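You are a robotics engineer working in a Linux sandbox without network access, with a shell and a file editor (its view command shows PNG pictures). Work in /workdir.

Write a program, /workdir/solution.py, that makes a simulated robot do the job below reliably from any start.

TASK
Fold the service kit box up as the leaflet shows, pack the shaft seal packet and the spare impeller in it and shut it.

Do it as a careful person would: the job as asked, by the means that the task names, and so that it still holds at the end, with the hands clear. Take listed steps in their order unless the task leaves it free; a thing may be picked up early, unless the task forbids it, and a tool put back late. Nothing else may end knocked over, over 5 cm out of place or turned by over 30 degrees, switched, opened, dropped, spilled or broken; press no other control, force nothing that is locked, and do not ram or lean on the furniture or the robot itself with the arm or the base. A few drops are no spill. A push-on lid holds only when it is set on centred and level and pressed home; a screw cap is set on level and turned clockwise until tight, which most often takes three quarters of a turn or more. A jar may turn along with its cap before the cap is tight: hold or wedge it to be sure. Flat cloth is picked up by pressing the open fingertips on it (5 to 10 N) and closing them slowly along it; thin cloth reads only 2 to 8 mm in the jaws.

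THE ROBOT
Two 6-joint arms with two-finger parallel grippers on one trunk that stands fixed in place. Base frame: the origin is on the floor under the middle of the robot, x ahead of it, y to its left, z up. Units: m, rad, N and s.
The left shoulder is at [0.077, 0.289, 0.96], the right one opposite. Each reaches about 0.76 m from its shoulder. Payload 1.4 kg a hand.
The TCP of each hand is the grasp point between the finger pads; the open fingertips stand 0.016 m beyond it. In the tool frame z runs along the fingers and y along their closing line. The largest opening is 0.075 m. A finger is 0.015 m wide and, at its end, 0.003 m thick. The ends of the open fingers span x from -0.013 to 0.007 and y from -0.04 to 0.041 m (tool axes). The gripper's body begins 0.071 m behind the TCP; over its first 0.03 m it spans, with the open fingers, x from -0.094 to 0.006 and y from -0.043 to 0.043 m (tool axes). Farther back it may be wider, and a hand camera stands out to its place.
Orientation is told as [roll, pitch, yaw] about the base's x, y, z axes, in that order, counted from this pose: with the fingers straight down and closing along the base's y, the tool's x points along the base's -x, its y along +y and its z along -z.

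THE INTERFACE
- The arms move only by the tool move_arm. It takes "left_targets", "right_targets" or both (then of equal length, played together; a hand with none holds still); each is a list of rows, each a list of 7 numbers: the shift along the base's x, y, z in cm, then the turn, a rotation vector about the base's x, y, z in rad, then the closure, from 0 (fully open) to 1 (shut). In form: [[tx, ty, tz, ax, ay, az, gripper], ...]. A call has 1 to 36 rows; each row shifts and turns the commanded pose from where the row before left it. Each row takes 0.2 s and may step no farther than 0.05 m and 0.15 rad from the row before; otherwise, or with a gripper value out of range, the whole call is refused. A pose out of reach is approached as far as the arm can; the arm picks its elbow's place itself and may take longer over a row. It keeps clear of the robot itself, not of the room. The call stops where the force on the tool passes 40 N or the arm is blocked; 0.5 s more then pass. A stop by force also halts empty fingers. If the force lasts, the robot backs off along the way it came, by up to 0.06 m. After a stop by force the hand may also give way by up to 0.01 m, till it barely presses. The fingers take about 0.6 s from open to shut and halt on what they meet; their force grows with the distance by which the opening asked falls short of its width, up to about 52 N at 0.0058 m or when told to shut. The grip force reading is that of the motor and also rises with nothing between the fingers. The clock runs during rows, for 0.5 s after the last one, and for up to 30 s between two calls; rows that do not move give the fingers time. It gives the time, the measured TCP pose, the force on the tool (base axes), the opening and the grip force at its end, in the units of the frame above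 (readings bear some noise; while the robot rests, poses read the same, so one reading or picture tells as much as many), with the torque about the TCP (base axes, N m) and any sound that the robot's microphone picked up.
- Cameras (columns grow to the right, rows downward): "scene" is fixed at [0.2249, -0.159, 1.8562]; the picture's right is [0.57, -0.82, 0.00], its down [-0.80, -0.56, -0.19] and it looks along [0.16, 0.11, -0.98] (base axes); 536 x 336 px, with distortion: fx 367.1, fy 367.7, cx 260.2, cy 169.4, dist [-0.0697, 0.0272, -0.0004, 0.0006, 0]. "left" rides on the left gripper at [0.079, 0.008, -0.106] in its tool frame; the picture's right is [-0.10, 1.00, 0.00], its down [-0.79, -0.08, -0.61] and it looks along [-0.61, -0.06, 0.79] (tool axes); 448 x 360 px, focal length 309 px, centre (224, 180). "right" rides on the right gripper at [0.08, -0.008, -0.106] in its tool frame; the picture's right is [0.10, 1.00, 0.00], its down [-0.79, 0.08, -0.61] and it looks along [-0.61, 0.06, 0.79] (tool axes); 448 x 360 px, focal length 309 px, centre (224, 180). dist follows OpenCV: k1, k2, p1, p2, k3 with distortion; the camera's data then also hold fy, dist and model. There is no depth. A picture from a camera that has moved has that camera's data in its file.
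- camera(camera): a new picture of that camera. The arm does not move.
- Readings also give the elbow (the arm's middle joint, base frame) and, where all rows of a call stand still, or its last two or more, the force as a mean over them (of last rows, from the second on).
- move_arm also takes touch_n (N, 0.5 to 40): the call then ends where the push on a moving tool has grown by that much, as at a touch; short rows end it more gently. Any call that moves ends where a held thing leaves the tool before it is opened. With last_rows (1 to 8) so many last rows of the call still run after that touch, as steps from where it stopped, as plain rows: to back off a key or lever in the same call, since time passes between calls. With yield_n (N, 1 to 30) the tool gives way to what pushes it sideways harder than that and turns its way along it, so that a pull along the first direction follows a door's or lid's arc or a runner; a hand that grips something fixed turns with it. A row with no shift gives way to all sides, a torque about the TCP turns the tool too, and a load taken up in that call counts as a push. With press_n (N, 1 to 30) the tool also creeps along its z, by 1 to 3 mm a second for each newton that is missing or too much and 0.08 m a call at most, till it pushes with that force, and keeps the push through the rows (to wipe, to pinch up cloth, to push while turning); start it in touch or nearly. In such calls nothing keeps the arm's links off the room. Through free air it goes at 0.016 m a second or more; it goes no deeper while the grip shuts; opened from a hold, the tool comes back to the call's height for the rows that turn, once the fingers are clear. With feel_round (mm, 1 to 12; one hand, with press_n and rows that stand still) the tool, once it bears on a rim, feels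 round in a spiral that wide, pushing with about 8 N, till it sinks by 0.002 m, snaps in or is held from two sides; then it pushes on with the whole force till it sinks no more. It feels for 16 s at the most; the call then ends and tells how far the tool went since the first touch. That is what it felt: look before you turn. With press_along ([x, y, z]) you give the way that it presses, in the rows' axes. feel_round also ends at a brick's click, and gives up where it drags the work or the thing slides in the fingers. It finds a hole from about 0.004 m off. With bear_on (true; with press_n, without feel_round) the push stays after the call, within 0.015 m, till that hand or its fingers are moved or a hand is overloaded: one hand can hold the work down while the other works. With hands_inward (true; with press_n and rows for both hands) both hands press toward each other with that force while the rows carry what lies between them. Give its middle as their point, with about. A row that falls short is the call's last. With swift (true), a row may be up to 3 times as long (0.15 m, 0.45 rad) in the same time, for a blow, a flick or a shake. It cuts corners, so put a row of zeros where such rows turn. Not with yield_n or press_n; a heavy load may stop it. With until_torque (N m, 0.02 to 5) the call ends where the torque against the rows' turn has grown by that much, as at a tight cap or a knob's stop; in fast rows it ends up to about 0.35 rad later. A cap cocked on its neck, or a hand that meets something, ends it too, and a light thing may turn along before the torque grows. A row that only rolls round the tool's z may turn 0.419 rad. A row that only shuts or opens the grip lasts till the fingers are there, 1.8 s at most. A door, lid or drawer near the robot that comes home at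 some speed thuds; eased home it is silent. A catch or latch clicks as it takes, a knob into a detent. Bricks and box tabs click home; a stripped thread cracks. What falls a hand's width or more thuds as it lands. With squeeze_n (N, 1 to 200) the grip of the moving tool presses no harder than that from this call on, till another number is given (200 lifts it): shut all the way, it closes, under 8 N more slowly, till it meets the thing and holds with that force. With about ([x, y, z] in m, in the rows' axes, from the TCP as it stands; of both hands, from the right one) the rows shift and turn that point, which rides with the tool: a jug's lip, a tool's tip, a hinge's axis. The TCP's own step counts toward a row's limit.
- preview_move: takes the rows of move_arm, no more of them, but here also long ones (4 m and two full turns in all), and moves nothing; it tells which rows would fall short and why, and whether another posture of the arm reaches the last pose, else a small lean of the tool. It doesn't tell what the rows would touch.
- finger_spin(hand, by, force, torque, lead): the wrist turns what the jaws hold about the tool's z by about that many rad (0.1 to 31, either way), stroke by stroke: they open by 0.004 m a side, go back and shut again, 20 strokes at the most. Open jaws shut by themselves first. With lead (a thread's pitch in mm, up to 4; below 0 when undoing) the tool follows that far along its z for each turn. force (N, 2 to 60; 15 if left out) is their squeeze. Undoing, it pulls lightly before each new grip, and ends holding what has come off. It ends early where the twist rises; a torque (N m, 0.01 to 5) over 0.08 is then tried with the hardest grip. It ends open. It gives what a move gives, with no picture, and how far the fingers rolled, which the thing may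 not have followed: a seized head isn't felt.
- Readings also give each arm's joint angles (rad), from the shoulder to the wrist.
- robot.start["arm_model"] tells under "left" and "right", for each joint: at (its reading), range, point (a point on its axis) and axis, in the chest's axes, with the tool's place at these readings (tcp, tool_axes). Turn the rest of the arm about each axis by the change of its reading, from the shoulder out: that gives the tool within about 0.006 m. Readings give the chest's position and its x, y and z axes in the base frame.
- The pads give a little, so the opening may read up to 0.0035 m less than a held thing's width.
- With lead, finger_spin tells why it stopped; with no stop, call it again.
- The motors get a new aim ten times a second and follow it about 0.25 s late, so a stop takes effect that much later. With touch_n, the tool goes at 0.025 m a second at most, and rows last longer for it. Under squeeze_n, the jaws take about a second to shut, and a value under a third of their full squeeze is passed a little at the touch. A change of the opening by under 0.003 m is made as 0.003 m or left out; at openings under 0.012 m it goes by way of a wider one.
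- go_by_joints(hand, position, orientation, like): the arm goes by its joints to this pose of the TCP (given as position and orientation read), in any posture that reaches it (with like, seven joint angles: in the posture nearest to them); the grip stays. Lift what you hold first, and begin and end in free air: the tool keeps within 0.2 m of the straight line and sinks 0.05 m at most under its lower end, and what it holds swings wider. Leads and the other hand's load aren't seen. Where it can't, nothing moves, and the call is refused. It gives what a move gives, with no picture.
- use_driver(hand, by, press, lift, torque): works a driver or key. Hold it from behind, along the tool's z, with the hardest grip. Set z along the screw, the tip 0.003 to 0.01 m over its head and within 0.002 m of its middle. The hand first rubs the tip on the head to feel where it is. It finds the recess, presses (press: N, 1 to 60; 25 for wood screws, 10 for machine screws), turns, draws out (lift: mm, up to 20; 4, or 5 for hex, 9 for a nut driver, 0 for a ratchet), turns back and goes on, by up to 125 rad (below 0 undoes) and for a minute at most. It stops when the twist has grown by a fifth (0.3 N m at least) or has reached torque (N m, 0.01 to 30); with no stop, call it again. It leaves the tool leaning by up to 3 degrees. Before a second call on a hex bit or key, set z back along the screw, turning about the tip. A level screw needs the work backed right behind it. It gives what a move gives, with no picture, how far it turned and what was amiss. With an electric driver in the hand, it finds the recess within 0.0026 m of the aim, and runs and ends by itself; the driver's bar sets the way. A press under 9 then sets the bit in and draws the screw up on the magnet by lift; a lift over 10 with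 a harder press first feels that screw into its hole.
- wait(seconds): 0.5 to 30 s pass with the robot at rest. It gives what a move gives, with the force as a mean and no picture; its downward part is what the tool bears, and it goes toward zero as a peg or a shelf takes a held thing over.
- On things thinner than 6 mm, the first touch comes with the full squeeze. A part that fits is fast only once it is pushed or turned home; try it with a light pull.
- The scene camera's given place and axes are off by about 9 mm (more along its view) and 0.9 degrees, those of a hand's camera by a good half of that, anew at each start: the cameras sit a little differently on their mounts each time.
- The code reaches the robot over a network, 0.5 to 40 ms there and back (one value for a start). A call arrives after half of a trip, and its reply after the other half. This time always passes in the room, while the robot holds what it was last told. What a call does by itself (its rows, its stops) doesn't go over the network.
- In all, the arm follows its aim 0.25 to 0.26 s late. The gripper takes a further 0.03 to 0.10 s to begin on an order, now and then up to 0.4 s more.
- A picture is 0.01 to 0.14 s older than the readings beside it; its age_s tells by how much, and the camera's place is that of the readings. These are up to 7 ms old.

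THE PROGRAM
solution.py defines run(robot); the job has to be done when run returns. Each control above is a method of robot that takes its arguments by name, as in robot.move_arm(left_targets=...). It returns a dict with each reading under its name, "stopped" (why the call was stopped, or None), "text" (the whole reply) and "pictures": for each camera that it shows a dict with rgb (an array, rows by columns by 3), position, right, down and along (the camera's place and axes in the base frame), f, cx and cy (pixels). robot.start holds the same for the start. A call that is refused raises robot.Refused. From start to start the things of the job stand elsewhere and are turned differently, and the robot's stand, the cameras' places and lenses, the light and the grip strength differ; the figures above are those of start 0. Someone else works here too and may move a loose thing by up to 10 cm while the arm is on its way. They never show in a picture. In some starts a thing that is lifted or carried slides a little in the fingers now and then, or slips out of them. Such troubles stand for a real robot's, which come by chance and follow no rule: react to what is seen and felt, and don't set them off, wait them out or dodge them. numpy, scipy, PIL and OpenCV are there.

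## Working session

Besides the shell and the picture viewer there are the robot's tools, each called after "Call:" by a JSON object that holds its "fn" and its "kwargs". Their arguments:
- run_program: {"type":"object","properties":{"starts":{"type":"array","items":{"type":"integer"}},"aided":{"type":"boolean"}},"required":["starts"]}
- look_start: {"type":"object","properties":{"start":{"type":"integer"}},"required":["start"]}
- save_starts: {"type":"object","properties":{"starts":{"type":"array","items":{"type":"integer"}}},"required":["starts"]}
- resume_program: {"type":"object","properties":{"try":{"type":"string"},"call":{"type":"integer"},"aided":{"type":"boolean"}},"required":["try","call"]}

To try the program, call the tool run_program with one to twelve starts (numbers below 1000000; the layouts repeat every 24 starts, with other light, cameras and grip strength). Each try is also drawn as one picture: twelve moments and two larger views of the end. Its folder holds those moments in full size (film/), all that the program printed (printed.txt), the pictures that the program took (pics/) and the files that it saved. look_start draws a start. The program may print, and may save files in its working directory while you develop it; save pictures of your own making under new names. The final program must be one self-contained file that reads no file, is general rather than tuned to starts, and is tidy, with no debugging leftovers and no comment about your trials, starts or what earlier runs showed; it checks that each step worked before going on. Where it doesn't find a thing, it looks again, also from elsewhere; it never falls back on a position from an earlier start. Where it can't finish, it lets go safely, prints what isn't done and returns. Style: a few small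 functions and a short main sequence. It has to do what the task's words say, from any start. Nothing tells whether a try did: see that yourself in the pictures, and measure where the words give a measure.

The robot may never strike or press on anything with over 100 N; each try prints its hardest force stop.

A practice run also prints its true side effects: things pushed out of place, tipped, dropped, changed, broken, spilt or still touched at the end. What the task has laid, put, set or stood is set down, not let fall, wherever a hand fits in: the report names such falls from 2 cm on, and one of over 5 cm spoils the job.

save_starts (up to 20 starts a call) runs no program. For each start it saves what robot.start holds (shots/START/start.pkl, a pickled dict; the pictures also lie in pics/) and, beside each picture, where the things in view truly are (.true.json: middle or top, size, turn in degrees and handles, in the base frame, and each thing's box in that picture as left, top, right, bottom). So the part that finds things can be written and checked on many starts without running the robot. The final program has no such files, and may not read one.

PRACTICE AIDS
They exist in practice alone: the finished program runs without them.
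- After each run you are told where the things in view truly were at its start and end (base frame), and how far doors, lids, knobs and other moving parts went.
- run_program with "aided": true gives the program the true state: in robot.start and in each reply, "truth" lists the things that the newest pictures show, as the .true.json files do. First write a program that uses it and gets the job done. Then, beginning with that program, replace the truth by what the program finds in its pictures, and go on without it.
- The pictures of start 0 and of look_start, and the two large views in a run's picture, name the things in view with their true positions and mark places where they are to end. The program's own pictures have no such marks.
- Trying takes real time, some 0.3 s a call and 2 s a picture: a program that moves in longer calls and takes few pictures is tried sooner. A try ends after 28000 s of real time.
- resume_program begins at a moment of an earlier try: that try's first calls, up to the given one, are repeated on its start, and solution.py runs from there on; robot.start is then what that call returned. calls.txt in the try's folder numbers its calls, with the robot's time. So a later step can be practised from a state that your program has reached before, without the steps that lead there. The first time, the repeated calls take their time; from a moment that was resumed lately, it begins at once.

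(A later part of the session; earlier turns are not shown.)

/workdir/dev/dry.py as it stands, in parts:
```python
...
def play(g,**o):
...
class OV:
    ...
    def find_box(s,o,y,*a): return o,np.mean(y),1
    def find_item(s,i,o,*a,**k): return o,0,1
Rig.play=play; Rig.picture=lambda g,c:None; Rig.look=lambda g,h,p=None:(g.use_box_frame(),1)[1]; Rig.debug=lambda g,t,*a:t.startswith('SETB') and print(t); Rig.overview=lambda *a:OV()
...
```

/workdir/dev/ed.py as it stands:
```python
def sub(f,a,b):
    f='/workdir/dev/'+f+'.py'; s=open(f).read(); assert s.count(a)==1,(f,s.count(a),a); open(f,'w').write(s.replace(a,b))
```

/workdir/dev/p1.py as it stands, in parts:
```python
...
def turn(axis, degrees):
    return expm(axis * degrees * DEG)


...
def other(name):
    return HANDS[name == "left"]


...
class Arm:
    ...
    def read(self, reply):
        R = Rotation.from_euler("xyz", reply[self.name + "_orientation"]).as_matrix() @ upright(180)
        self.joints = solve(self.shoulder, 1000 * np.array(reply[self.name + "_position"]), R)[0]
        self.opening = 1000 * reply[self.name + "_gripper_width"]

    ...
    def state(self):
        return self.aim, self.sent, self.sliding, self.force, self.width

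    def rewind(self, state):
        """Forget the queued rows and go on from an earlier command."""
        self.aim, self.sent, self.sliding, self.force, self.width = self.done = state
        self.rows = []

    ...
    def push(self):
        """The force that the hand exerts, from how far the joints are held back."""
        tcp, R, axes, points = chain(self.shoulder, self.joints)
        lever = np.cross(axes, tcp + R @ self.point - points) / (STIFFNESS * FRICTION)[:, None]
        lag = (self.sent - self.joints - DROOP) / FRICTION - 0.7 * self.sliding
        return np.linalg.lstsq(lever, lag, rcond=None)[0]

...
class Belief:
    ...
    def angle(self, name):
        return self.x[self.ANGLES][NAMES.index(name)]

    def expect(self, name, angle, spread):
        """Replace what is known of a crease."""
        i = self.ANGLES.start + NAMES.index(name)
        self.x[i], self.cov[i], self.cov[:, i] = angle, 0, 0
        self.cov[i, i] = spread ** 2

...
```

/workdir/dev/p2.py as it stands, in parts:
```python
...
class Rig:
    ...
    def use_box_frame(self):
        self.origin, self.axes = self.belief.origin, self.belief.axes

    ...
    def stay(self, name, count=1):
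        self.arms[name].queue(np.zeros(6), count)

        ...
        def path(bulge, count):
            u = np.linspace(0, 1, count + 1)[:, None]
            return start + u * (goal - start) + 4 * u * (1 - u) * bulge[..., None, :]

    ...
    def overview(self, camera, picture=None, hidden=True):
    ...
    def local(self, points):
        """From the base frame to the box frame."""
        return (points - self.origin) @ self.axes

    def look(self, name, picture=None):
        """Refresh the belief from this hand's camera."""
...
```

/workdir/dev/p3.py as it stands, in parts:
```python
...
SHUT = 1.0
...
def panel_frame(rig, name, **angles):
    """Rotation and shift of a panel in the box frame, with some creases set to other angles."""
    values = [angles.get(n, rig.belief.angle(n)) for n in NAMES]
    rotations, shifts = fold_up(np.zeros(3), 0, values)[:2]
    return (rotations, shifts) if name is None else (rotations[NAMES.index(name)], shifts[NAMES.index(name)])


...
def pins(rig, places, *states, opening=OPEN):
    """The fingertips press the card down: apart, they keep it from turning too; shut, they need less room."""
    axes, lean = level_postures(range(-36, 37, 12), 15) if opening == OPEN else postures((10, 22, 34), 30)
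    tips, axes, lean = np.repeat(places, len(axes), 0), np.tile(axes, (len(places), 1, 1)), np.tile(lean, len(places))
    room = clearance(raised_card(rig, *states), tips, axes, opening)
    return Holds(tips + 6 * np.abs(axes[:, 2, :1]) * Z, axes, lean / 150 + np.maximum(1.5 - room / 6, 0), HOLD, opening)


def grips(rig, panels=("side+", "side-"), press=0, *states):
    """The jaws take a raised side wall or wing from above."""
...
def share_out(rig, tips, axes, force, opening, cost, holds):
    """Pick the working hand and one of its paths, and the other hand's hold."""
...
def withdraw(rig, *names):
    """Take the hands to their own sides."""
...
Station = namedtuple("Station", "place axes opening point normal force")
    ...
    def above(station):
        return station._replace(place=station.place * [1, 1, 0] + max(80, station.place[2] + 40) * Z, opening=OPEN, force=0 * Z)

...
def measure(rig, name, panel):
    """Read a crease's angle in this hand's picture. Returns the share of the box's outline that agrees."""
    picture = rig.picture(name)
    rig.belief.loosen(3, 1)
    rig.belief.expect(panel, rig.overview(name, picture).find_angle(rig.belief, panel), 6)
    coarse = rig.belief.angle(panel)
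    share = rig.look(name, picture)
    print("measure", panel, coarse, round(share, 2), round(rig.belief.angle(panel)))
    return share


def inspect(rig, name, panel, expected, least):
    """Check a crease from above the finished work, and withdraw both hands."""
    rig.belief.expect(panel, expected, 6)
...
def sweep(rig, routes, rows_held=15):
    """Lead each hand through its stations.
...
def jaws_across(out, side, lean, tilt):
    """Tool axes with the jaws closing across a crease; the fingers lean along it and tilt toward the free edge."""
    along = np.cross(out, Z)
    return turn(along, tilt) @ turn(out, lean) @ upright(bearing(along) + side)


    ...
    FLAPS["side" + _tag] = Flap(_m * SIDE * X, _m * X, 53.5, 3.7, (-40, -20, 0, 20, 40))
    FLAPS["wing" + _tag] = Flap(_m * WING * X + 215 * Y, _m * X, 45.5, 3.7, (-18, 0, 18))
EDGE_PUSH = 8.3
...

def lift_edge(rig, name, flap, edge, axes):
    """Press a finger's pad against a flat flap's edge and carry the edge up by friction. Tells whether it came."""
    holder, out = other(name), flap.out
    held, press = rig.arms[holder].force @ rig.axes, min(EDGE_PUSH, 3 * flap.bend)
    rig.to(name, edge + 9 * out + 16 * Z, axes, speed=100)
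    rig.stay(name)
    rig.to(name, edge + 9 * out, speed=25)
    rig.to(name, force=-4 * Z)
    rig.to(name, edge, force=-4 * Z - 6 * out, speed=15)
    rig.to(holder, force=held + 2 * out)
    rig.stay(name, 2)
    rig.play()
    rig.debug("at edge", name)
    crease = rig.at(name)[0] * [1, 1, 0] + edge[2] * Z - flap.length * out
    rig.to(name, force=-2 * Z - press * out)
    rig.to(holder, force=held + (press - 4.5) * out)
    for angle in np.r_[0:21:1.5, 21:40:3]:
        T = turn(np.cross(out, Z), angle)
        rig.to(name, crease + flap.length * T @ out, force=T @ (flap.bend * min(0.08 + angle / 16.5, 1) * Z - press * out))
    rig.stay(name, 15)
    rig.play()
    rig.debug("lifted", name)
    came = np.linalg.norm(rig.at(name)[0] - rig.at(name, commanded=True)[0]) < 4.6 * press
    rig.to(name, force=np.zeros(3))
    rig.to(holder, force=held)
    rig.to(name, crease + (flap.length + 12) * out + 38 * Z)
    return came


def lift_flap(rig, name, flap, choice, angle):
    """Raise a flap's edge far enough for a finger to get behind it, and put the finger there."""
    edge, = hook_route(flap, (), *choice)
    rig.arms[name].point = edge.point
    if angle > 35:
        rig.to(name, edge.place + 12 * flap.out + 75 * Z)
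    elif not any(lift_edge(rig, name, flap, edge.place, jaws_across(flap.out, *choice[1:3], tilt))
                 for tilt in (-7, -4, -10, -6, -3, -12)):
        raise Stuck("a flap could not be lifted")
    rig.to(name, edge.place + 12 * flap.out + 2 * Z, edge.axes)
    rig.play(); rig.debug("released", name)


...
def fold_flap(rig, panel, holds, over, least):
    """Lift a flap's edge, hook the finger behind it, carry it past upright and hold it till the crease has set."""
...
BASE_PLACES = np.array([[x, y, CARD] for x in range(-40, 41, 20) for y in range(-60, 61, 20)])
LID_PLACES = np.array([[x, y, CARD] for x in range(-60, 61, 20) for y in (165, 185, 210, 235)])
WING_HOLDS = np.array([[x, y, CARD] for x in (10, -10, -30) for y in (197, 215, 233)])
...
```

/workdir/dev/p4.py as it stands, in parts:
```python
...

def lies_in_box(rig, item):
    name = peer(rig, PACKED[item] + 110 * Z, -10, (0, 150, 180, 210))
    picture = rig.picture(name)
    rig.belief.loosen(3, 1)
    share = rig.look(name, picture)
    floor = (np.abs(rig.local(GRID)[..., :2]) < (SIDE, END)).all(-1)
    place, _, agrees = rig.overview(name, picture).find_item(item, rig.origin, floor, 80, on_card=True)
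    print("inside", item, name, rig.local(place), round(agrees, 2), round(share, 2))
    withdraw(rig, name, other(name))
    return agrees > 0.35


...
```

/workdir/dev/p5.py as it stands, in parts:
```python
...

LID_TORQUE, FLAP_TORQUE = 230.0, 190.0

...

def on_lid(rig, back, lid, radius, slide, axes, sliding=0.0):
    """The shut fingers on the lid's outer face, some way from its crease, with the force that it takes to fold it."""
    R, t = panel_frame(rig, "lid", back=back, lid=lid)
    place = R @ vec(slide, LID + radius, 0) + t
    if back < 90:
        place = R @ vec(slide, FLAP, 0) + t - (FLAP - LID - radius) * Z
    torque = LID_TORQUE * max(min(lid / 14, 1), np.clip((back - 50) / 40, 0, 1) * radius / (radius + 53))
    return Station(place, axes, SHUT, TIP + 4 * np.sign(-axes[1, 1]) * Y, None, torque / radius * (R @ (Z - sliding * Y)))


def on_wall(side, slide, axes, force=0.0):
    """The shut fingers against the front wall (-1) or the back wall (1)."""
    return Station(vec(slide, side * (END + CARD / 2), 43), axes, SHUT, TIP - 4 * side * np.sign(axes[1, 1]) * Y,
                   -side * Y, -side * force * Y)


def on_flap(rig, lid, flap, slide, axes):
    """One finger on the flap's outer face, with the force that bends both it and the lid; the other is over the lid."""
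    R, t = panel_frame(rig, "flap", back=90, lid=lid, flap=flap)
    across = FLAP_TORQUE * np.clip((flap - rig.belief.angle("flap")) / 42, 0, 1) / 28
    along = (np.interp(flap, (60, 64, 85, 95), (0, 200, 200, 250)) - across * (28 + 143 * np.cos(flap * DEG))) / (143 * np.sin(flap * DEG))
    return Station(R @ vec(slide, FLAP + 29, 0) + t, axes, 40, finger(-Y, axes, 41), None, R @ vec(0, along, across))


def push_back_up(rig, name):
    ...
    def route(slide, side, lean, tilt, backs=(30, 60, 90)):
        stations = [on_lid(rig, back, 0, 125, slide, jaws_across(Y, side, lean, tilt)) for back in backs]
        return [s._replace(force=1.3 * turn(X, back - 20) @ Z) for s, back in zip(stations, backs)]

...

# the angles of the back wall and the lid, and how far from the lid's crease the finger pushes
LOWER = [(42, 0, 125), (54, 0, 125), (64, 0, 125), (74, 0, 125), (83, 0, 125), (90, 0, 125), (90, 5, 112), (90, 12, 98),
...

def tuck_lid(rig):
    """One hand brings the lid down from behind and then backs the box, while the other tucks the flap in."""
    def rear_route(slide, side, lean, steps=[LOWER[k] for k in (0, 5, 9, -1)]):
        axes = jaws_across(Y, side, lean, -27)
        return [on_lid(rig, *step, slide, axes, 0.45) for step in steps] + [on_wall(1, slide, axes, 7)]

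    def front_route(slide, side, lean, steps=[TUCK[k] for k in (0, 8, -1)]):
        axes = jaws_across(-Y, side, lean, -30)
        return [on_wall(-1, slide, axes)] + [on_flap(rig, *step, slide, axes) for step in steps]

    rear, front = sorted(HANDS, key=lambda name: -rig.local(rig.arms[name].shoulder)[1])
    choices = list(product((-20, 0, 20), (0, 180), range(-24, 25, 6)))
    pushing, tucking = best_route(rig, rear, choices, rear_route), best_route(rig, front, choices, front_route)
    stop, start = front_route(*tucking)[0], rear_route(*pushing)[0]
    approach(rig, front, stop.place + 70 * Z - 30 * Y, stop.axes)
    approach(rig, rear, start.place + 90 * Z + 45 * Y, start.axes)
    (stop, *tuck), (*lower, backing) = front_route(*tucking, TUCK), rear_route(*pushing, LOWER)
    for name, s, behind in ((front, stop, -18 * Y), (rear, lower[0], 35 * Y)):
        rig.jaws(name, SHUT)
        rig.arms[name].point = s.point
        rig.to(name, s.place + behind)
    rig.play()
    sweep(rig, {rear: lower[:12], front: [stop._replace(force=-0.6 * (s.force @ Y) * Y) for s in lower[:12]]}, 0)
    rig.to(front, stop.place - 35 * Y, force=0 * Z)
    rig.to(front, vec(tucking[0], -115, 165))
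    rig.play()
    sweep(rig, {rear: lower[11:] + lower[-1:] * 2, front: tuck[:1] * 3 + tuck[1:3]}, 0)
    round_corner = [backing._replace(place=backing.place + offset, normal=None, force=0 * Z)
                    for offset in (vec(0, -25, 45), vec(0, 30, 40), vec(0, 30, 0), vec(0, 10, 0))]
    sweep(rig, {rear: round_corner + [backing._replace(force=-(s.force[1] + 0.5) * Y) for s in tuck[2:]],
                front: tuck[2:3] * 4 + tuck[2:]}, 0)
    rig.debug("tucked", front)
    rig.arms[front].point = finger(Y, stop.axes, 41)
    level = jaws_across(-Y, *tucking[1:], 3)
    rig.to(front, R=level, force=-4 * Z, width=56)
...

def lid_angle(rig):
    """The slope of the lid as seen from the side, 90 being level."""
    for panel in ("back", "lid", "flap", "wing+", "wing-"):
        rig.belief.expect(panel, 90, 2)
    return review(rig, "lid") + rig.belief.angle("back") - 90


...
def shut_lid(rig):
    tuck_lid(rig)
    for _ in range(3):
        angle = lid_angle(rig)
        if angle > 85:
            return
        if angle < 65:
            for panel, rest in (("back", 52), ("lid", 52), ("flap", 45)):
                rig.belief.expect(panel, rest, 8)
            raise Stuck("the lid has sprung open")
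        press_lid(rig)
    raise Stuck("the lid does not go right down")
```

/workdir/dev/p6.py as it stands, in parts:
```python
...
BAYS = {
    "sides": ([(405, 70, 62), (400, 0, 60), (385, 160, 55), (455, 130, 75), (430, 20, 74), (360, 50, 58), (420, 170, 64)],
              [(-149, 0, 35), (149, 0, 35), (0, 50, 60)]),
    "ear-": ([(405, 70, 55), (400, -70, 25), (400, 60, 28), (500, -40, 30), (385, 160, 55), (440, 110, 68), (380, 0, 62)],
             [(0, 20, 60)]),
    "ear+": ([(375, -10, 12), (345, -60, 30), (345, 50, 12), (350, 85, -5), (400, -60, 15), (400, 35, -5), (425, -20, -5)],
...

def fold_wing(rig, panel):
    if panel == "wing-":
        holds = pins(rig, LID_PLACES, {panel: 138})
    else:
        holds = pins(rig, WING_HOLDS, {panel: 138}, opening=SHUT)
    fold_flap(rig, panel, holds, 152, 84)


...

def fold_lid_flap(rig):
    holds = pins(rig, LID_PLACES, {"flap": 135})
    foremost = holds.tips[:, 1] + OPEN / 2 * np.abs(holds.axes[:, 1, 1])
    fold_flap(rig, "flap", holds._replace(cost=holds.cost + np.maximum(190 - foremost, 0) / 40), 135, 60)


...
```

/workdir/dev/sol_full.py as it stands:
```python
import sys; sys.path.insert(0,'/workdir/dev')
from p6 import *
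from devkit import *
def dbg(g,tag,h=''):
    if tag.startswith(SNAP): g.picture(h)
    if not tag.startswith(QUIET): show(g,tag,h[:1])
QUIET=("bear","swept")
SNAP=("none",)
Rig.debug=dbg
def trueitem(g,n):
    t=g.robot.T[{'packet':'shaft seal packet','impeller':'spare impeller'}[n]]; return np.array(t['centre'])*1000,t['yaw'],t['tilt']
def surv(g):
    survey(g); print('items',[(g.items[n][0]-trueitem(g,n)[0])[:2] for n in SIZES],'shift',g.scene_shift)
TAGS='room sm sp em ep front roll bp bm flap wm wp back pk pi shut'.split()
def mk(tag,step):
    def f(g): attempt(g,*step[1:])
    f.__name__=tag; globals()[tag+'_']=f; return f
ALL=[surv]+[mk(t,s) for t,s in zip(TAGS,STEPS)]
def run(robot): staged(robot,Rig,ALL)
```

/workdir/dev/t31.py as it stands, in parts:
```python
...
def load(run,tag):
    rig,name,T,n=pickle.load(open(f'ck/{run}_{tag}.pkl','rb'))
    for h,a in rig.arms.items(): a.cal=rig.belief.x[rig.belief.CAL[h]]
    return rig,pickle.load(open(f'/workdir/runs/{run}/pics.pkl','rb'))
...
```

```bash
cd /workdir/dev; cp -r /workdir/dev/p[1-6]*.py snap/ 2>/dev/null; python - <<'E'
from ed import sub
# --- lift_edge
sub('p3','''def lift_edge(rig, name, flap, edge, axes):
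    """Press a finger's pad against a flat flap's edge and carry the edge up by friction. Tells whether it came."""
    holder, out = other(name), flap.out
    held, press = rig.arms[holder].force @ rig.axes, min(EDGE_PUSH, 3 * flap.bend)
''','''def lift_edge(rig, name, flap, edge, axes, effort):
    """Press a finger's pad against a flat flap's edge and carry the edge up by friction. Tells whether it came."""
    holder, out = other(name), flap.out
    held, press = rig.arms[holder].force @ rig.axes, effort * min(EDGE_PUSH, 3.2 * flap.bend)
''')
sub('p3','''    for angle in np.r_[0:21:1.5, 21:40:3]:
        T = turn(np.cross(out, Z), angle)
        rig.to(name, crease + flap.length * T @ out, force=T @ (flap.bend * min(0.08 + angle / 16.5, 1) * Z - press * out))
    rig.stay(name, 15)
    rig.play()
    rig.debug("lifted", name)
    came = np.linalg.norm(rig.at(name)[0] - rig.at(name, commanded=True)[0]) < 4.6 * press
    rig.to(name, force=np.zeros(3))
''','''    for angle in np.r_[0:18:2, 18:40:3]:
        T = turn(np.cross(out, Z), angle)
        rig.to(name, crease + flap.length * T @ out, force=T @ (flap.bend * min(0.08 + angle / 16.5, 1) * Z - press * out))
    for dwell in (2, 2, 10):
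        rig.stay(name, dwell)
        rig.play()
        along, _, short = (rig.at(name)[0] - crease) @ T @ np.stack([out, out, -Z], 1)
        came = along > flap.length - 12
        rig.debug(f"lifted {along:.0f} {short:.0f}", name)
        if not came:
            break
        rig.to(name, force=rig.arms[name].force @ rig.axes + np.clip((short - 3) / 9, 0, 1.5) * T @ Z)
    rig.to(name, force=np.zeros(3))
''')
sub('p3','''    elif not any(lift_edge(rig, name, flap, edge.place, jaws_across(flap.out, *choice[1:3], tilt))
                 for tilt in (-7, -4, -10, -6, -3, -12)):''','''    elif not any(lift_edge(rig, name, flap, edge.place, jaws_across(flap.out, *choice[1:3], tilt), effort)
                 for tilt, effort in ((-7, 1.04), (-4, 1.11), (-8, 1.11), (-5, 1.16), (-10, 1.16), (-7, 1.22))):''')
sub('p3','45.5, 3.7, (-18, 0, 18))','45.5, 3.7, (-20, -8, 4))')
# --- pins
sub('p6','''    if panel == "wing-":
        holds = pins(rig, LID_PLACES, {panel: 138})
''','''    if panel == "wing-":
        holds = lid_pins(rig, {panel: 138})
''')
sub('p6','''def fold_lid_flap(rig):
    holds = pins(rig, LID_PLACES, {"flap": 135})
    foremost = holds.tips[:, 1] + OPEN / 2 * np.abs(holds.axes[:, 1, 1])
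    fold_flap(rig, "flap", holds._replace(cost=holds.cost + np.maximum(190 - foremost, 0) / 40), 135, 60)
''','''def fold_lid_flap(rig):
    fold_flap(rig, "flap", lid_pins(rig, {"flap": 135}), 135, 60)
''')
sub('p6','''def fold_wing(rig, panel):''','''def lid_pins(rig, state):
    """Holds with a fingertip well out on the lid, but short of its flap."""
    holds = pins(rig, LID_PLACES, state)
    foremost = holds.tips[:, 1] + OPEN / 2 * np.abs(holds.axes[:, 1, 1])
    return holds._replace(cost=holds.cost + np.maximum(190 - foremost, 0) / 40 + np.maximum(foremost - 252, 0) / 10)


def fold_wing(rig, panel):''')
sub('p3','for y in (165, 185, 210, 235)])','for y in (165, 185, 205, 220, 235)])')
# --- lid
sub('p5','LID_TORQUE, FLAP_TORQUE = 230.0, 190.0','FLAP_TORQUE = 190.0')
sub('p5','''def on_lid(rig, back, lid, radius, slide, axes, sliding=0.0):
    """The shut fingers on the lid's outer face, some way from its crease, with the force that it takes to fold it."""
    R, t = panel_frame(rig, "lid", back=back, lid=lid)
    place = R @ vec(slide, LID + radius, 0) + t
    if back < 90:
        place = R @ vec(slide, FLAP, 0) + t - (FLAP - LID - radius) * Z
    torque = LID_TORQUE * max(min(lid / 14, 1), np.clip((back - 50) / 40, 0, 1) * radius / (radius + 53))
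    return Station(place, axes, SHUT, TIP + 4 * np.sign(-axes[1, 1]) * Y, None, torque / radius * (R @ (Z - sliding * Y)))
''','''def on_lid(rig, back, lid, radius, push, slide, axes):
    """The shut fingers on the lid's outer face, some way from its crease; they slide toward it as they push."""
    R, t = panel_frame(rig, "lid", back=back, lid=lid)
    place = R @ vec(slide, LID + radius, 0) + t
    if back + lid < 90:
        place = R @ vec(slide, FLAP, 0) + t - (FLAP - LID - radius) * Z
    return Station(place, axes, SHUT, TIP + 4 * np.sign(-axes[1, 1]) * Y, None, push * R @ (Z - 0.45 * (radius > 40) * Y))
''')
sub('p5','''def on_flap(rig, lid, flap, slide, axes):
    """One finger on the flap's outer face, with the force that bends both it and the lid; the other is over the lid."""
    R, t = panel_frame(rig, "flap", back=90, lid=lid, flap=flap)
    across = FLAP_TORQUE * np.clip((flap - rig.belief.angle("flap")) / 42, 0, 1) / 28
    along = (np.interp(flap, (60, 64, 85, 95), (0, 200, 200, 250)) - across * (28 + 143 * np.cos(flap * DEG))) / (143 * np.sin(flap * DEG))
''','''def on_flap(rig, lid, flap, torque, slide, axes):
    """One finger on the flap's outer face, with the force that bends both it and the lid; the other is over the lid."""
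    rest = rig.belief.angle("flap")
    flap = max(flap, rest + 3)
    R, t = panel_frame(rig, "flap", back=90, lid=lid, flap=flap)
    across = FLAP_TORQUE / 28 * min((flap - rest) / (0.575 * rest + 13), 1)
    along = (torque - across * (28 + 143 * np.cos(flap * DEG))) / (143 * np.sin(flap * DEG))
''')
sub('p5','on_lid(rig, back, 0, 125, slide, jaws','on_lid(rig, back, 0, 125, 0, slide, jaws')
a=open('p5.py').read(); i=a.index('# the angles of the back wall and the lid'); j=a.index('def tuck_lid')
sub('p5',a[i:j],'''# the angles of the back wall and the lid, how far from the lid's crease the finger pushes, and how hard
LOWER = [(42, 0, 125, 0), (54, 0, 125, 0.1), (64, 0, 125, 0.45), (74, 0, 125, 0.8), (83, 0, 125, 1.1), (90, 0, 125, 1.3),
         (90, 5, 112, 1.4), (90, 12, 98, 2), (90, 20, 85, 2.7), (90, 28, 73, 3.15), (90, 36, 63, 3.65), (90, 43, 55, 4.2),
         (90, 48, 50, 4.6), (90, 54, 44, 5.2)]
# the same for a lid that has been down before and keeps its crease
LOWER_AGAIN = [(44, 50, 8, 0), (54, 50, 8, 0.5), (63, 50, 8, 1.5), (72, 50, 8, 2.5), (80, 50, 8, 3.5), (86, 50, 8, 4.2),
               (90, 50, 8, 4.6), (90, 51, 20, 4.4), (90, 53, 32, 4), (90, 55, 42, 3.6), (90, 56, 46, 3.6), (90, 57, 46, 3.6)]
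# the angles of the lid and its flap, and the torque that the lid's crease puts up
TUCK = [(42, 54, 0), (53, 56, 0), (60, 62, 150), (60, 70, 200), (60, 78, 200), (61, 86, 205), (62, 94, 230), (63, 101, 250),
        (65, 105, 250), (69, 105, 250), (73, 103, 250)]


''')
sub('p5','''    def rear_route(slide, side, lean, steps=[LOWER[k] for k in (0, 5, 9, -1)]):
        axes = jaws_across(Y, side, lean, -27)
        return [on_lid(rig, *step, slide, axes, 0.45) for step in steps] + [on_wall(1, slide, axes, 7)]
''','''    lowering = LOWER if rig.belief.angle("lid") < 25 else LOWER_AGAIN

    def rear_route(slide, side, lean, steps=[lowering[k] for k in (0, 5, 9, -1)]):
        axes = jaws_across(Y, side, lean, -27)
        return [on_lid(rig, *step, slide, axes) for step in steps] + [on_wall(1, slide, axes, 7)]
''')
sub('p5','rear_route(*pushing, LOWER)','rear_route(*pushing, lowering)')
sub('p5','''    sweep(rig, {rear: lower[11:] + lower[-1:] * 2, front''','''    sweep(rig, {rear: (lower[11:] + lower[-1:] * 4)[:5], front''')
sub('p5','''def lid_angle(rig):
    """The slope of the lid as seen from the side, 90 being level."""
''','''def lid_angle(rig):
    """The slope of the lid as seen from the side, 90 being level; 0 if the packet shows from above."""
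    if shows_in_box(rig, "packet", rig.overview("scene")):
        return 0
''')
sub('p5','''(("back", 52), ("lid", 52), ("flap", 45))''','''(("back", 49), ("lid", 51), ("flap", 50))''')
sub('p4','''def lies_in_box(rig, item):''','''def shows_in_box(rig, item, overview):
    floor = (np.abs(rig.local(GRID)[..., :2]) < (SIDE, END)).all(-1)
    place, _, agrees = overview.find_item(item, rig.origin, floor, 80, on_card=True)
    print("inside", item, rig.local(place), round(agrees, 2))
    return agrees > 0.35


def lies_in_box(rig, item):''')
sub('p4','''    share = rig.look(name, picture)
    floor = (np.abs(rig.local(GRID)[..., :2]) < (SIDE, END)).all(-1)
    place, _, agrees = rig.overview(name, picture).find_item(item, rig.origin, floor, 80, on_card=True)
    print("inside", item, name, rig.local(place), round(agrees, 2), round(share, 2))
    withdraw(rig, name, other(name))
    return agrees > 0.35
''','''    rig.look(name, picture)
    inside = shows_in_box(rig, item, rig.overview(name, picture))
    withdraw(rig, name, other(name))
    return inside
''')
E
cd /workdir; sed -i 's/^QUIET=.*/QUIET=("bear",)/' dev/sol_full.py; cp dev/sol_full.py solution.py
for c in 114_start20_bm 114_start7_bm 114_start4_bm; do python dev/dry.py $c flap wm wp back pk pi shut 2>&1 | grep -v -E '^(carry|see|bring|slide|peer)' | cut -c1-150; done
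```

```text
left [ 1.2  0.7 21.9] (0, 180, 6, -28) hold [-40.  165.    6.5] [ 4.2  4.2 -8.1] [-5.7 -5.7 -5.9]
== flap 1.2 53
right [ 1.   0.9 21.5] (-8, 0, -12, -28) hold [ 60. 220.   3.] [  0.   0. -10.] [-8.7  5.   0. ]
  GAP 14
  GAP -3
  GAP -3
  GAP -3
== wm 2.1 100
left [ 1.   0.7 22.6] (4, 0, -12, -28) hold [-30. 215.   3.] [ 2.8  4.8 -8.3] [-8.7  5.  -0. ]
  GAP 10
  GAP 10
  GAP 10
== wp 1.2 103
left [ 0.5  0.1 52.2] (0, 180, -24) hold [-86.5 -28.8  26.5] [ 0.   6.4 -7.7] [-0.  -7.7 -6.4]
left 0.96 (0, 180, 0, -27)
== back 1.1 91
== pk 0.6 39
== pi 0.4 21
left 0.94 (0, 180, 0)
right 0.97 (0, 0, 0)
SETBACK the lid has sprung open
left 0.94 (0, 180, 0)
right 0.97 (0, 0, 0)
SETBACK the lid has sprung open
left 0.94 (0, 180, 0)
right 0.97 (0, 0, 0)
SETBACK the lid has sprung open
left 0.94 (0, 180, 0)
right 0.97 (0, 0, 0)
SETBACK the lid has sprung open
left 0.94 (0, 180, 0)
right 0.97 (0, 0, 0)
SETBACK the lid has sprung open
Traceback (most recent call last):
  File "/workdir/dev/dry.py", line 30, in <module>
    t=time.time(); getattr(S,n+'_')(g); print('==',n,round(time.time()-t,1),round(g.secs)); g.secs=0
                   ~~~~~~~~~~~~~~~~^^^
  File "/workdir/solution.py", line 16, in f
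    def f(g): attempt(g,*step[1:])
              ~~~~~~~^^^^^^^^^^^^^
  File "/workdir/dev/p6.py", line 231, in attempt
    raise setback
  File "/workdir/dev/p6.py", line 227, in attempt
    return step(rig, *arguments)
  File "/workdir/dev/p5.py", line 184, in shut_lid
    raise Stuck("the lid has sprung open")
p1.Stuck: the lid has sprung open
left [ 1.2  0.7 21.9] (0, 180, 6, -28) hold [-40.  165.    6.5] [ 4.2  4.2 -8.1] [-5.7 -5.7 -5.9]
== flap 1.1 53
right [ 0.9  1.  20.7] (-20, 0, -12, -28) hold [ 60. 205.   3.] [  0.   0. -10.] [-8.7  5.   0. ]
  GAP 4
  GAP 4
  GAP 4
== wm 2.1 100
left [ 1.1  0.8 23. ] (-20, 180, 6, -28) hold [-30. 197.   3.] [ 1.7  0.  -9.8] [ -0. -10.  -0.]
  GAP 4
  GAP 4
  GAP 5
== wp 1.1 98
left [ 0.5  0.1 35.8] (0, 180, -24) hold [-86.5  -9.6  26.5] [ 0.   6.4 -7.7] [-0.  -7.7 -6.4]
left 0.95 (0, 180, 0, -27)
== back 1.0 91
== pk 0.3 22
== pi 0.4 22
left 0.94 (0, 180, 0)
right 0.97 (0, 0, 0)
SETBACK the lid has sprung open
left 0.94 (0, 180, 0)
right 0.97 (0, 0, 0)
SETBACK the lid has sprung open
left 0.94 (0, 180, 0)
right 0.97 (0, 0, 0)
SETBACK the lid has sprung open
left 0.94 (0, 180, 0)
right 0.97 (0, 0, 0)
SETBACK the lid has sprung open
left 0.94 (0, 180, 0)
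right 0.97 (0, 0, 0)
SETBACK the lid has sprung open
Traceback (most recent call last):
  File "/workdir/dev/dry.py", line 30, in <module>
    t=time.time(); getattr(S,n+'_')(g); print('==',n,round(time.time()-t,1),round(g.secs)); g.secs=0
                   ~~~~~~~~~~~~~~~~^^^
  File "/workdir/solution.py", line 16, in f
    def f(g): attempt(g,*step[1:])
              ~~~~~~~^^^^^^^^^^^^^
  File "/workdir/dev/p6.py", line 231, in attempt
    raise setback
  File "/workdir/dev/p6.py", line 227, in attempt
    return step(rig, *arguments)
  File "/workdir/dev/p5.py", line 184, in shut_lid
    raise Stuck("the lid has sprung open")
p1.Stuck: the lid has sprung open
left [ 1.2  0.7 21.9] (0, 180, 6, -28) hold [-40.  165.    6.5] [ 4.2  4.2 -8.1] [-5.7 -5.7 -5.9]
== flap 1.2 53
right [ 1.   0.9 22.9] (-20, 0, -6, -28) hold [ 60.  220.    4.2] [-1.5  1.5 -9.8] [-6.9  6.9  2.1]
  GAP 6
  GAP 6
  GAP 6
== wm 1.8 98
left [ 1.1  0.8 22.4] (-20, 180, 0, -28) hold [-30. 197.   3.] [ 1.7  0.  -9.8] [ -0. -10.  -0.]
  GAP 5
  GAP 5
  GAP 5
== wp 0.9 82
left [ 0.5  0.1 32.2] (0, 180, -24) hold [-86.5  -9.6  26.5] [ 0.   6.4 -7.7] [-0.  -7.7 -6.4]
left 0.95 (0, 180, 0, -27)
== back 1.1 92
== pk 0.3 22
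== pi 0.6 22
left 0.94 (0, 180, 0)
right 0.97 (0, 0, 0)
SETBACK the lid has sprung open
left 0.94 (0, 180, 0)
right 0.97 (0, 0, 0)
SETBACK the lid has sprung open
left 0.94 (0, 180, 0)
right 0.97 (0, 0, 0)
SETBACK the lid has sprung open
left 0.94 (0, 180, 0)
right 0.97 (0, 0, 0)
SETBACK the lid has sprung open
left 0.94 (0, 180, 0)
right 0.97 (0, 0, 0)
SETBACK the lid has sprung open
Traceback (most recent call last):
  File "/workdir/dev/dry.py", line 30, in <module>
    t=time.time(); getattr(S,n+'_')(g); print('==',n,round(time.time()-t,1),round(g.secs)); g.secs=0
                   ~~~~~~~~~~~~~~~~^^^
  File "/workdir/solution.py", line 16, in f
    def f(g): attempt(g,*step[1:])
              ~~~~~~~^^^^^^^^^^^^^
  File "/workdir/dev/p6.py", line 231, in attempt
    raise setback
  File "/workdir/dev/p6.py", line 227, in attempt
    return step(rig, *arguments)
  File "/workdir/dev/p5.py", line 184, in shut_lid
    raise Stuck("the lid has sprung open")
p1.Stuck: the lid has sprung open
```

```bash
cd /workdir; sed -i "s/def find_item(s,i,o,\*a,\*\*k): return o,0,1/def find_item(s,i,o,*a,**k): return o,0,float(sys._getframe(2).f_code.co_name!='lid_angle')/" dev/dry.py
cat > dev/t40.py <<'E'
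import sys; sys.path.insert(0,'/workdir/dev')
from p6 import *
import pickle
np.set_printoptions(precision=2,suppress=True,linewidth=200)
g=pickle.load(open('/workdir/dev/ck/114_start20_back.pkl','rb'))[0]
for h,a in g.arms.items(): a.cal=g.belief.x[g.belief.CAL[h]]; a.rewind(a.state())
g.belief.expect('back',0,1); g.belief.expect('lid',0,1)
for fl in (70,80):
  g.belief.expect('flap',fl,1)
  def route(slide, side, lean, backs=(0, 0, 30, 58)):
        st=[]
        for k, back in enumerate(backs):
            flap = fl + np.interp(back, (0, 58), (10, -10))
            R, t = panel_frame(g, "flap", back=back, flap=flap)
            st.append(Station(R @ vec(slide, FLAP + 22, CARD / 2) + t, jaws_across(Y, side, lean, back + flap - 90),0 if k else 50, TIP, None, min(back / 12, 1.3) * turn(X, back) @ Z))
        return [st[0]._replace(place=st[0].place*[1,1,0]+80*Z)]+st+[st[-2]._replace(place=st[-2].place+40*Z)]
  ch=list(product((-35,0,35),(0,180),range(-24,25,6))); rs=[route(*c) for c in ch]
  tips=np.array([[s.place for s in r] for r in rs]); axes=np.array([[s.axes for s in r] for r in rs]); F=np.array([s.force for s in rs[0]])
  H=grips(g, ("side+", "side-"), 8, {"back": 60}, {"back": 80}, {"back": 95})
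  for pose in BAYS['back'][0]+[(430,30,23),(420,60,30),(400,60,20),(460,60,25),(450,0,20),(470,20,30),(400,0,10),(440,80,35)]:
    g.belief.x[:2]=pose[:2]; g.belief.x[3]=pose[2]; g.use_box_frame()
    r=share_out(g,tips,axes,F,np.array([75,50,0,0,0,75.]),np.array([(l/35)**2+abs(s)/300 for s,_,l in ch]),H)
    print(fl,pose,round(r[0],2),r[1],ch[r[2]],np.array(r[4]),H.tips[r[3]],round(H.cost[r[3]],2))
E
python dev/t40.py
```

```text
70 (420, 40, 10) 1.2 left (0, 180, -12) [ 0.82  0.38 82.59] [ 86.5 -28.8  26.5] 0.5
70 (400, 130, 5) 0.97 left (0, 180, 0) [ 0.97  0.   98.  ] [ 86.5 -28.8  26.5] 0.5
70 (455, 50, 10) 1.1 left (-35, 180, -12) [ 0.7   0.4  99.95] [-86.5 -28.8  26.5] 0.5
70 (450, 130, 22) 1.2 left (0, 180, -12) [  0.82   0.38 118.38] [-86.5 -28.8  26.5] 0.5
70 (440, -30, 0) 1.09 left (0, 180, -18) [  0.68   0.4  110.52] [-86.5 -28.8  26.5] 0.5
70 (370, -30, 5) 1.04 left (0, 180, -18) [ 0.66  0.38 78.45] [ 86.5 -28.8  26.5] 0.5
70 (435, 10, 23) 0.48 left (35, 180, -24) [  0.13   0.35 110.56] [-86.5 -28.8  26.5] 0.5
70 (430, 30, 23) 0.69 left (35, 180, -24) [  0.33   0.36 113.39] [-86.5 -28.8  26.5] 0.5
70 (420, 60, 30) 0.28 left (35, 180, -18) [ -0.07   0.35 119.24] [-86.5 -28.8  26.5] 0.5
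70 (400, 60, 20) -0.47 left (35, 180, -18) [ 0.54 -1.01 82.47] [-86.5 -48.   26.5] 0.84
70 (460, 60, 25) 0.8 left (0, 180, -24) [ 0.44  0.36 94.03] [-86.5 -28.8  26.5] 0.5
70 (450, 0, 20) 0.56 left (0, 180, -24) [ 0.2   0.36 90.51] [-86.5 -28.8  26.5] 0.5
70 (470, 20, 30) -0.27 left (0, 180, -24) [-0.6   0.33 73.64] [-86.5 -28.8  26.5] 0.5
70 (400, 0, 10) 1.04 left (0, 180, -18) [ 0.66  0.38 77.85] [ 86.5 -28.8  26.5] 0.5
70 (440, 80, 35) 0.29 left (35, 180, -18) [ -0.05   0.34 113.65] [-86.5 -28.8  26.5] 0.5
80 (420, 40, 10) 0.85 left (0, 180, -18) [ 0.47  0.38 42.25] [ 86.5 -28.8  26.5] 0.5
80 (400, 130, 5) 0.93 left (0, 180, -6) [ 0.93  0.   62.69] [ 86.5 -28.8  26.5] 0.5
80 (455, 50, 10) 0.87 left (0, 180, -24) [ 0.47  0.4  64.03] [-86.5 -28.8  26.5] 0.5
80 (450, 130, 22) 1.05 left (0, 180, -18) [ 0.67  0.38 68.62] [-86.5 -28.8  26.5] 0.5
80 (440, -30, 0) 0.88 left (0, 180, -24) [ 0.47  0.4  63.58] [-86.5 -28.8  26.5] 0.5
80 (370, -30, 5) 0.58 left (0, 180, -24) [ 0.2   0.38 44.19] [ 86.5 -28.8  26.5] 0.5
80 (435, 10, 23) -0.91 left (0, 180, -24) [-1.27  0.35 47.76] [-86.5 -28.8  26.5] 0.5
80 (430, 30, 23) -0.43 left (0, 180, -24) [-0.79  0.36 52.65] [-86.5 -28.8  26.5] 0.5
80 (420, 60, 30) -0.47 left (35, 180, -24) [-0.82  0.35 68.24] [-86.5 -28.8  26.5] 0.5
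80 (400, 60, 20) -0.68 left (35, 180, -24) [ 0.33 -1.01 33.65] [-86.5 -48.   26.5] 0.84
80 (460, 60, 25) -0.2 left (0, 180, -24) [-0.56  0.36 56.85] [-86.5 -28.8  26.5] 0.5
80 (450, 0, 20) -0.93 left (0, 180, -24) [-1.29  0.36 53.76] [-86.5 -28.8  26.5] 0.5
80 (470, 20, 30) -0.99 left (0, 0, -24) [-1.32  0.33 27.49] [-86.5 -28.8  26.5] 0.5
80 (400, 0, 10) 0.62 left (0, 180, -24) [ 0.24  0.38 44.  ] [ 86.5 -28.8  26.5] 0.5
80 (440, 80, 35) -0.73 left (35, 180, -24) [-1.07  0.34 65.87] [-86.5 -28.8  26.5] 0.5
```

```bash
cd /workdir/dev; python - <<'E'
from ed import sub
sub('p6','[(420, 40, 10), (400, 130, 5), (455, 50, 10), (450, 130, 22), (440, -30, 0), (370, -30, 5), (435, 10, 23)]','[(422, 48, 8), (400, 130, 5), (455, 50, 8), (450, 130, 20), (440, -30, 0), (400, 30, 3), (435, 85, 15)]')
sub('p5','backs=(0, 0, 30, 58)','backs=(0, 0, 30, 56)')
sub('p5','np.interp(back, (0, 58), (12, -8))','np.interp(back, (0, 56), (5, -10))')
sub('p5','np.r_[0, 4:59:6]','np.r_[0, 2:57:6]')
E
cd /workdir; for c in 114_start20_wp 114_start7_wp 114_start6_wp; do python dev/dry.py $c back pk pi shut 2>&1 | grep -v -E '^(carry|see|slide|peer)' | cut -c1-150; done
```

```text
bring back [462.5 -18.7  16.5] [436.7  49.    8. ]
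left [  0.9   0.2 161.3] (0, 180, -6) hold [-86.5 -28.8  26.5] [ 0.   6.4 -7.7] [-0.  -7.7 -6.4]
left 0.96 (0, 180, 0, -27)
== back 2.7 88
bring lid [436.7  49.1   8. ] [414.5  30.4  12. ]
== pk 0.9 39
== pi 0.5 21
left 0.94 (0, 180, 0)
right 0.97 (0, 0, 0)
== shut 0.8 85
bring back [486.1  -6.3  37.7] [422.3  48.1   8. ]
left [  1.    0.3 169.8] (0, 180, 0) hold [-86.5 -28.8  26.5] [ 0.   6.4 -7.7] [-0.  -7.7 -6.4]
left 0.96 (0, 180, 0, -27)
== back 1.6 89
== pk 0.5 22
== pi 0.9 22
left 0.95 (0, 180, 0)
right 0.96 (0, 0, 0)
== shut 0.9 85
bring back [494.8   1.4  37.8] [422.3  48.1   8. ]
left [  1.    0.4 171.4] (0, 180, 0) hold [-86.5 -28.8  26.5] [ 0.   6.4 -7.7] [-0.  -7.7 -6.4]
left 0.96 (0, 180, 0, -27)
== back 1.7 88
== pk 0.3 23
== pi 1.2 41
left 0.95 (0, 180, 0)
right 0.96 (0, 0, 0)
== shut 0.9 85
```

```bash
cd /workdir/dev; python - <<'E'
from ed import sub
sub('p6','(440, -60, 0), (400, 40, 0)],','(440, -60, 0), (400, 40, 0),\n             (440, 55, 8)],')
E
cd /workdir; python -c "import solution"; cmp solution.py dev/sol_full.py
```

```text
(no output)
```

Call:
{"fn": "run_program", "kwargs": {"starts": [5,12,16,17,19,1,2,10,13,18,4,0], "aided": true}}

```text
start 5: the program ran to its end; ended at 1182 s after 571 calls; force stops 0; side effects: none; picture: runs/119_start5/film.png
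truly, at the start (base frame, m): service kit box middle [0.399, 0.084, 0.741], turned 22.0 degrees; shaft seal packet middle [0.713, 0.063, 0.749], turned -166.0 degrees; service kit box inside top [0.398, 0.086, 0.743], turned 22.0 degrees; spare impeller middle [0.543, -0.14, 0.748], turned 6.0 degrees; service kit box left back ear middle [0.256, 0.137, 0.741], turned to 0.0 degrees (shut 90.0, open 0.0); service kit box left side middle [0.294, 0.042, 0.741], turned to -0.0 degrees (shut 90.0, open 0.0); service kit box back wall middle [0.36, 0.18, 0.741], turned to -0.0 degrees (shut 90.0, open 0.0); service kit box left lid wing middle [0.227, 0.235, 0.741], turned to 0.0 degrees (shut 90.0, open 0.0); service kit box lid middle [0.323, 0.271, 0.741], turned to 0.0 degrees (shut 90.0, open 0.0); service kit box left front ear middle [0.333, -0.053, 0.741], turned to -0.0 degrees (shut 90.0, open 0.0); service kit box front wall middle [0.438, -0.011, 0.741], turned to -0.0 degrees (shut 90.0, open 0.0); service kit box right back ear middle [0.465, 0.222, 0.741], turned to 0.0 degrees (shut 90.0, open 0.0); service kit box right side middle [0.504, 0.127, 0.741], turned to -0.0 degrees (shut 90.0, open 0.0); service kit box wall top middle [0.449, -0.039, 0.741], turned to -0.0 degrees (shut 90.0, open 0.0); service kit box right lid wing middle [0.417, 0.312, 0.741], turned to 0.0 degrees (shut 90.0, open 0.0); service kit box inner wall middle [0.46, -0.066, 0.741], turned to -0.0 degrees (shut 90.0, open 0.0)
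truly, at the end (base frame, m): service kit box middle [0.414, 0.012, 0.741], turned 2.0 degrees; shaft seal packet middle [0.445, 0.015, 0.752], turned -178.0 degrees; service kit box inside top [0.414, 0.014, 0.743], turned 2.0 degrees; spare impeller middle [0.378, 0.012, 0.751], turned -9.0 degrees; leaflet middle [0.541, 0.438, 0.873], turned -33.0 degrees; service kit box wall top middle [0.417, -0.062, 0.795], turned to 87.7 degrees (shut 90.0, open 0.0); service kit box front wall middle [0.417, -0.065, 0.768], turned to 89.5 degrees (shut 90.0, open 0.0); service kit box inner wall middle [0.417, -0.058, 0.769], turned to 91.6 degrees (shut 90.0, open 0.0); service kit box lid flap middle [0.416, -0.053, 0.772], turned to 87.3 degrees (shut 90.0, open 0.0); service kit box right front ear middle [0.474, -0.059, 0.768], turned to 89.6 degrees (shut 90.0, open 0.0); service kit box left side middle [0.327, 0.008, 0.768], turned to 89.9 degrees (shut 90.0, open 0.0); service kit box left back ear middle [0.353, 0.083, 0.768], turned to 89.5 degrees (shut 90.0, open 0.0); service kit box lid middle [0.413, 0.019, 0.794], turned to 92.5 degrees (shut 90.0, open 0.0); service kit box right lid wing middle [0.494, 0.019, 0.774], turned to 94.9 degrees (shut 90.0, open 0.0); service kit box right back ear middle [0.468, 0.088, 0.768], turned to 89.5 degrees (shut 90.0, open 0.0); service kit box right side middle [0.5, 0.016, 0.768], turned to 89.5 degrees (shut 90.0, open 0.0)
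truly, parts that move: service kit box left back ear turns from 90 (shut) to 0 (open) degrees: 0 at the start, -42.1 to 148.3 on the way, 89.5 at the end; service kit box left side turns from 90 (shut) to 0 (open) degrees: -0 at the start, -0 to 150.3 on the way, 89.9 at the end; service kit box back wall turns from 90 (shut) to 0 (open) degrees: -0 at the start, -3.8 to 90.5 on the way, 87.6 at the end; service kit box left lid wing turns from 90 (shut) to 0 (open) degrees: 0 at the start, 0 to 160.8 on the way, 93.5 at the end; service kit box lid turns from 90 (shut) to 0 (open) degrees: 0 at the start, -0.7 to 92.5 on the way, 92.5 at the end; service kit box left front ear turns from 90 (shut) to 0 (open) degrees: -0 at the start, -42.2 to 148.5 on the way, 89.6 at the end; service kit box front wall turns from 90 (shut) to 0 (open) degrees: -0 at the start, -0 to 90.4 on the way, 89.5 at the end; service kit box right back ear turns from 90 (shut) to 0 (open) degrees: 0 at the start, -61.7 to 140.2 on the way, 89.5 at the end

start 12: the program ran to its end; ended at 1282 s after 585 calls; force stops 0; side effects: none; picture: runs/119_start12/film.png
truly, at the start (base frame, m): service kit box middle [0.395, 0.1, 0.741], turned 51.0 degrees; shaft seal packet middle [0.613, -0.101, 0.749], turned 170.0 degrees; service kit box inside top [0.393, 0.101, 0.743], turned 51.0 degrees; spare impeller middle [0.574, -0.241, 0.748], turned 100.0 degrees; service kit box left back ear middle [0.244, 0.077, 0.741], turned to 0.0 degrees (shut 90.0, open 0.0); service kit box back wall middle [0.315, 0.165, 0.741], turned to -0.0 degrees (shut 90.0, open 0.0); service kit box left lid wing middle [0.172, 0.15, 0.741], turned to 0.0 degrees (shut 90.0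, open 0.0); service kit box left side middle [0.323, 0.012, 0.741], turned to -0.0 degrees (shut 90.0, open 0.0); service kit box lid middle [0.239, 0.227, 0.741], turned to 0.0 degrees (shut 90.0, open 0.0); service kit box right back ear middle [0.387, 0.252, 0.741], turned to 0.0 degrees (shut 90.0, open 0.0); service kit box lid flap middle [0.166, 0.286, 0.741], turned to 0.0 degrees (shut 90.0, open 0.0); service kit box left front ear middle [0.403, -0.052, 0.741], turned to -0.0 degrees (shut 90.0, open 0.0); service kit box right lid wing middle [0.301, 0.308, 0.741], turned to 0.0 degrees (shut 90.0, open 0.0); service kit box front wall middle [0.475, 0.035, 0.741], turned to -0.0 degrees (shut 90.0, open 0.0); service kit box right side middle [0.466, 0.188, 0.741], turned to -0.0 degrees (shut 90.0, open 0.0); service kit box wall top middle [0.498, 0.016, 0.741], turned to -0.0 degrees (shut 90.0, open 0.0)
truly, at the end (base frame, m): service kit box middle [0.425, 0.041, 0.741], turned 6.0 degrees; shaft seal packet middle [0.454, 0.048, 0.752], turned -172.0 degrees; service kit box inside top [0.425, 0.043, 0.743], turned 6.0 degrees; spare impeller middle [0.386, 0.037, 0.751], turned 99.0 degrees; service kit box wall top middle [0.433, -0.032, 0.795], turned to 83.2 degrees (shut 90.0, open 0.0); service kit box front wall middle [0.433, -0.035, 0.768], turned to 89.5 degrees (shut 90.0, open 0.0); service kit box inner wall middle [0.433, -0.028, 0.769], turned to 95.9 degrees (shut 90.0, open 0.0); service kit box lid flap middle [0.432, -0.023, 0.773], turned to 87.5 degrees (shut 90.0, open 0.0); service kit box left back ear middle [0.36, 0.108, 0.768], turned to 89.5 degrees (shut 90.0, open 0.0); leaflet middle [0.631, 0.402, 0.873], turned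 -39.0 degrees; service kit box right front ear middle [0.49, -0.025, 0.768], turned to 89.6 degrees (shut 90.0, open 0.0); service kit box left side middle [0.339, 0.032, 0.768], turned to 90.2 degrees (shut 90.0, open 0.0); service kit box left lid wing middle [0.342, 0.036, 0.774], turned to 88.1 degrees (shut 90.0, open 0.0); service kit box right back ear middle [0.474, 0.121, 0.768], turned to 89.5 degrees (shut 90.0, open 0.0); service kit box lid middle [0.424, 0.048, 0.795], turned to 92.2 degrees (shut 90.0, open 0.0)
truly, parts that move: service kit box left back ear turns from 90 (shut) to 0 (open) degrees: 0 at the start, -45.7 to 148.4 on the way, 89.5 at the end; service kit box back wall turns from 90 (shut) to 0 (open) degrees: -0 at the start, -1.1 to 90.5 on the way, 87.6 at the end; service kit box left lid wing turns from 90 (shut) to 0 (open) degrees: 0 at the start, 0 to 150.4 on the way, 88.1 at the end; service kit box left side turns from 90 (shut) to 0 (open) degrees: -0 at the start, -0 to 151.2 on the way, 90.2 at the end; service kit box lid turns from 90 (shut) to 0 (open) degrees: 0 at the start, -0.5 to 92.2 on the way, 92.2 at the end; service kit box right back ear turns from 90 (shut) to 0 (open) degrees: 0 at the start, -39.7 to 143.7 on the way, 89.5 at the end; service kit box lid flap turns from 90 (shut) to 0 (open) degrees: 0 at the start, 0 to 129.9 on the way, 87.5 at the end; service kit box left front ear turns from 90 (shut) to 0 (open) degrees: -0 at the start, -45.7 to 148.1 on the way, 89.6 at the end

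start 16: the program ran to its end; ended at 1195 s after 594 calls; force stops 2, the hardest at 40 N; side effects: none; picture: runs/119_start16/film.png
truly, at the start (base frame, m): service kit box middle [0.329, 0.127, 0.741], turned 33.0 degrees; shaft seal packet middle [0.572, 0.052, 0.749], turned 43.0 degrees; service kit box inside top [0.328, 0.129, 0.743], turned 33.0 degrees; spare impeller middle [0.616, -0.152, 0.748], turned 163.0 degrees; service kit box back wall middle [0.272, 0.213, 0.741], turned to -0.0 degrees (shut 90.0, open 0.0); service kit box left side middle [0.235, 0.065, 0.741], turned to -0.0 degrees (shut 90.0, open 0.0); service kit box left back ear middle [0.178, 0.15, 0.741], turned to 0.0 degrees (shut 90.0, open 0.0); service kit box right side middle [0.423, 0.19, 0.741], turned to -0.0 degrees (shut 90.0, open 0.0); service kit box front wall middle [0.386, 0.041, 0.741], turned to -0.0 degrees (shut 90.0, open 0.0); service kit box right back ear middle [0.367, 0.275, 0.741], turned to 0.0 degrees (shut 90.0, open 0.0); service kit box wall top middle [0.403, 0.016, 0.741], turned to -0.0 degrees (shut 90.0, open 0.0); service kit box lid middle [0.218, 0.295, 0.741], turned to 0.0 degrees (shut 90.0, open 0.0); service kit box left front ear middle [0.291, -0.021, 0.741], turned to -0.0 degrees (shut 90.0, open 0.0); service kit box right front ear middle [0.48, 0.104, 0.741], turned to -0.0 degrees (shut 90.0, open 0.0); service kit box left lid wing middle [0.131, 0.241, 0.741], turned to 0.0 degrees (shut 90.0, open 0.0); service kit box inner wall middle [0.419, -0.008, 0.741], turned to -0.0 degrees (shut 90.0, open 0.0)
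truly, at the end (base frame, m): service kit box middle [0.4, 0.042, 0.741], turned 7.0 degrees; shaft seal packet middle [0.431, 0.049, 0.752], turned 8.0 degrees; service kit box inside top [0.4, 0.043, 0.743], turned 7.0 degrees; spare impeller middle [0.367, 0.038, 0.751], turned 151.0 degrees; leaflet middle [0.509, 0.474, 0.873], turned -46.0 degrees; service kit box wall top middle [0.409, -0.031, 0.795], turned to 81.3 degrees (shut 90.0, open 0.0); service kit box front wall middle [0.409, -0.035, 0.768], turned to 89.5 degrees (shut 90.0, open 0.0); service kit box inner wall middle [0.409, -0.027, 0.769], turned to 97.8 degrees (shut 90.0, open 0.0); service kit box lid flap middle [0.408, -0.023, 0.773], turned to 87.5 degrees (shut 90.0, open 0.0); service kit box right front ear middle [0.466, -0.024, 0.768], turned to 89.6 degrees (shut 90.0, open 0.0); service kit box left back ear middle [0.334, 0.108, 0.768], turned to 89.5 degrees (shut 90.0, open 0.0); service kit box left side middle [0.314, 0.031, 0.768], turned to 89.7 degrees (shut 90.0, open 0.0); service kit box lid middle [0.399, 0.049, 0.795], turned to 92.3 degrees (shut 90.0, open 0.0); service kit box right back ear middle [0.448, 0.122, 0.768], turned to 89.5 degrees (shut 90.0, open 0.0); service kit box right lid wing middle [0.479, 0.055, 0.775], turned to 96.9 degrees (shut 90.0, open 0.0); service kit box right side middle [0.486, 0.052, 0.768], turned to 89.5 degrees (shut 90.0, open 0.0)
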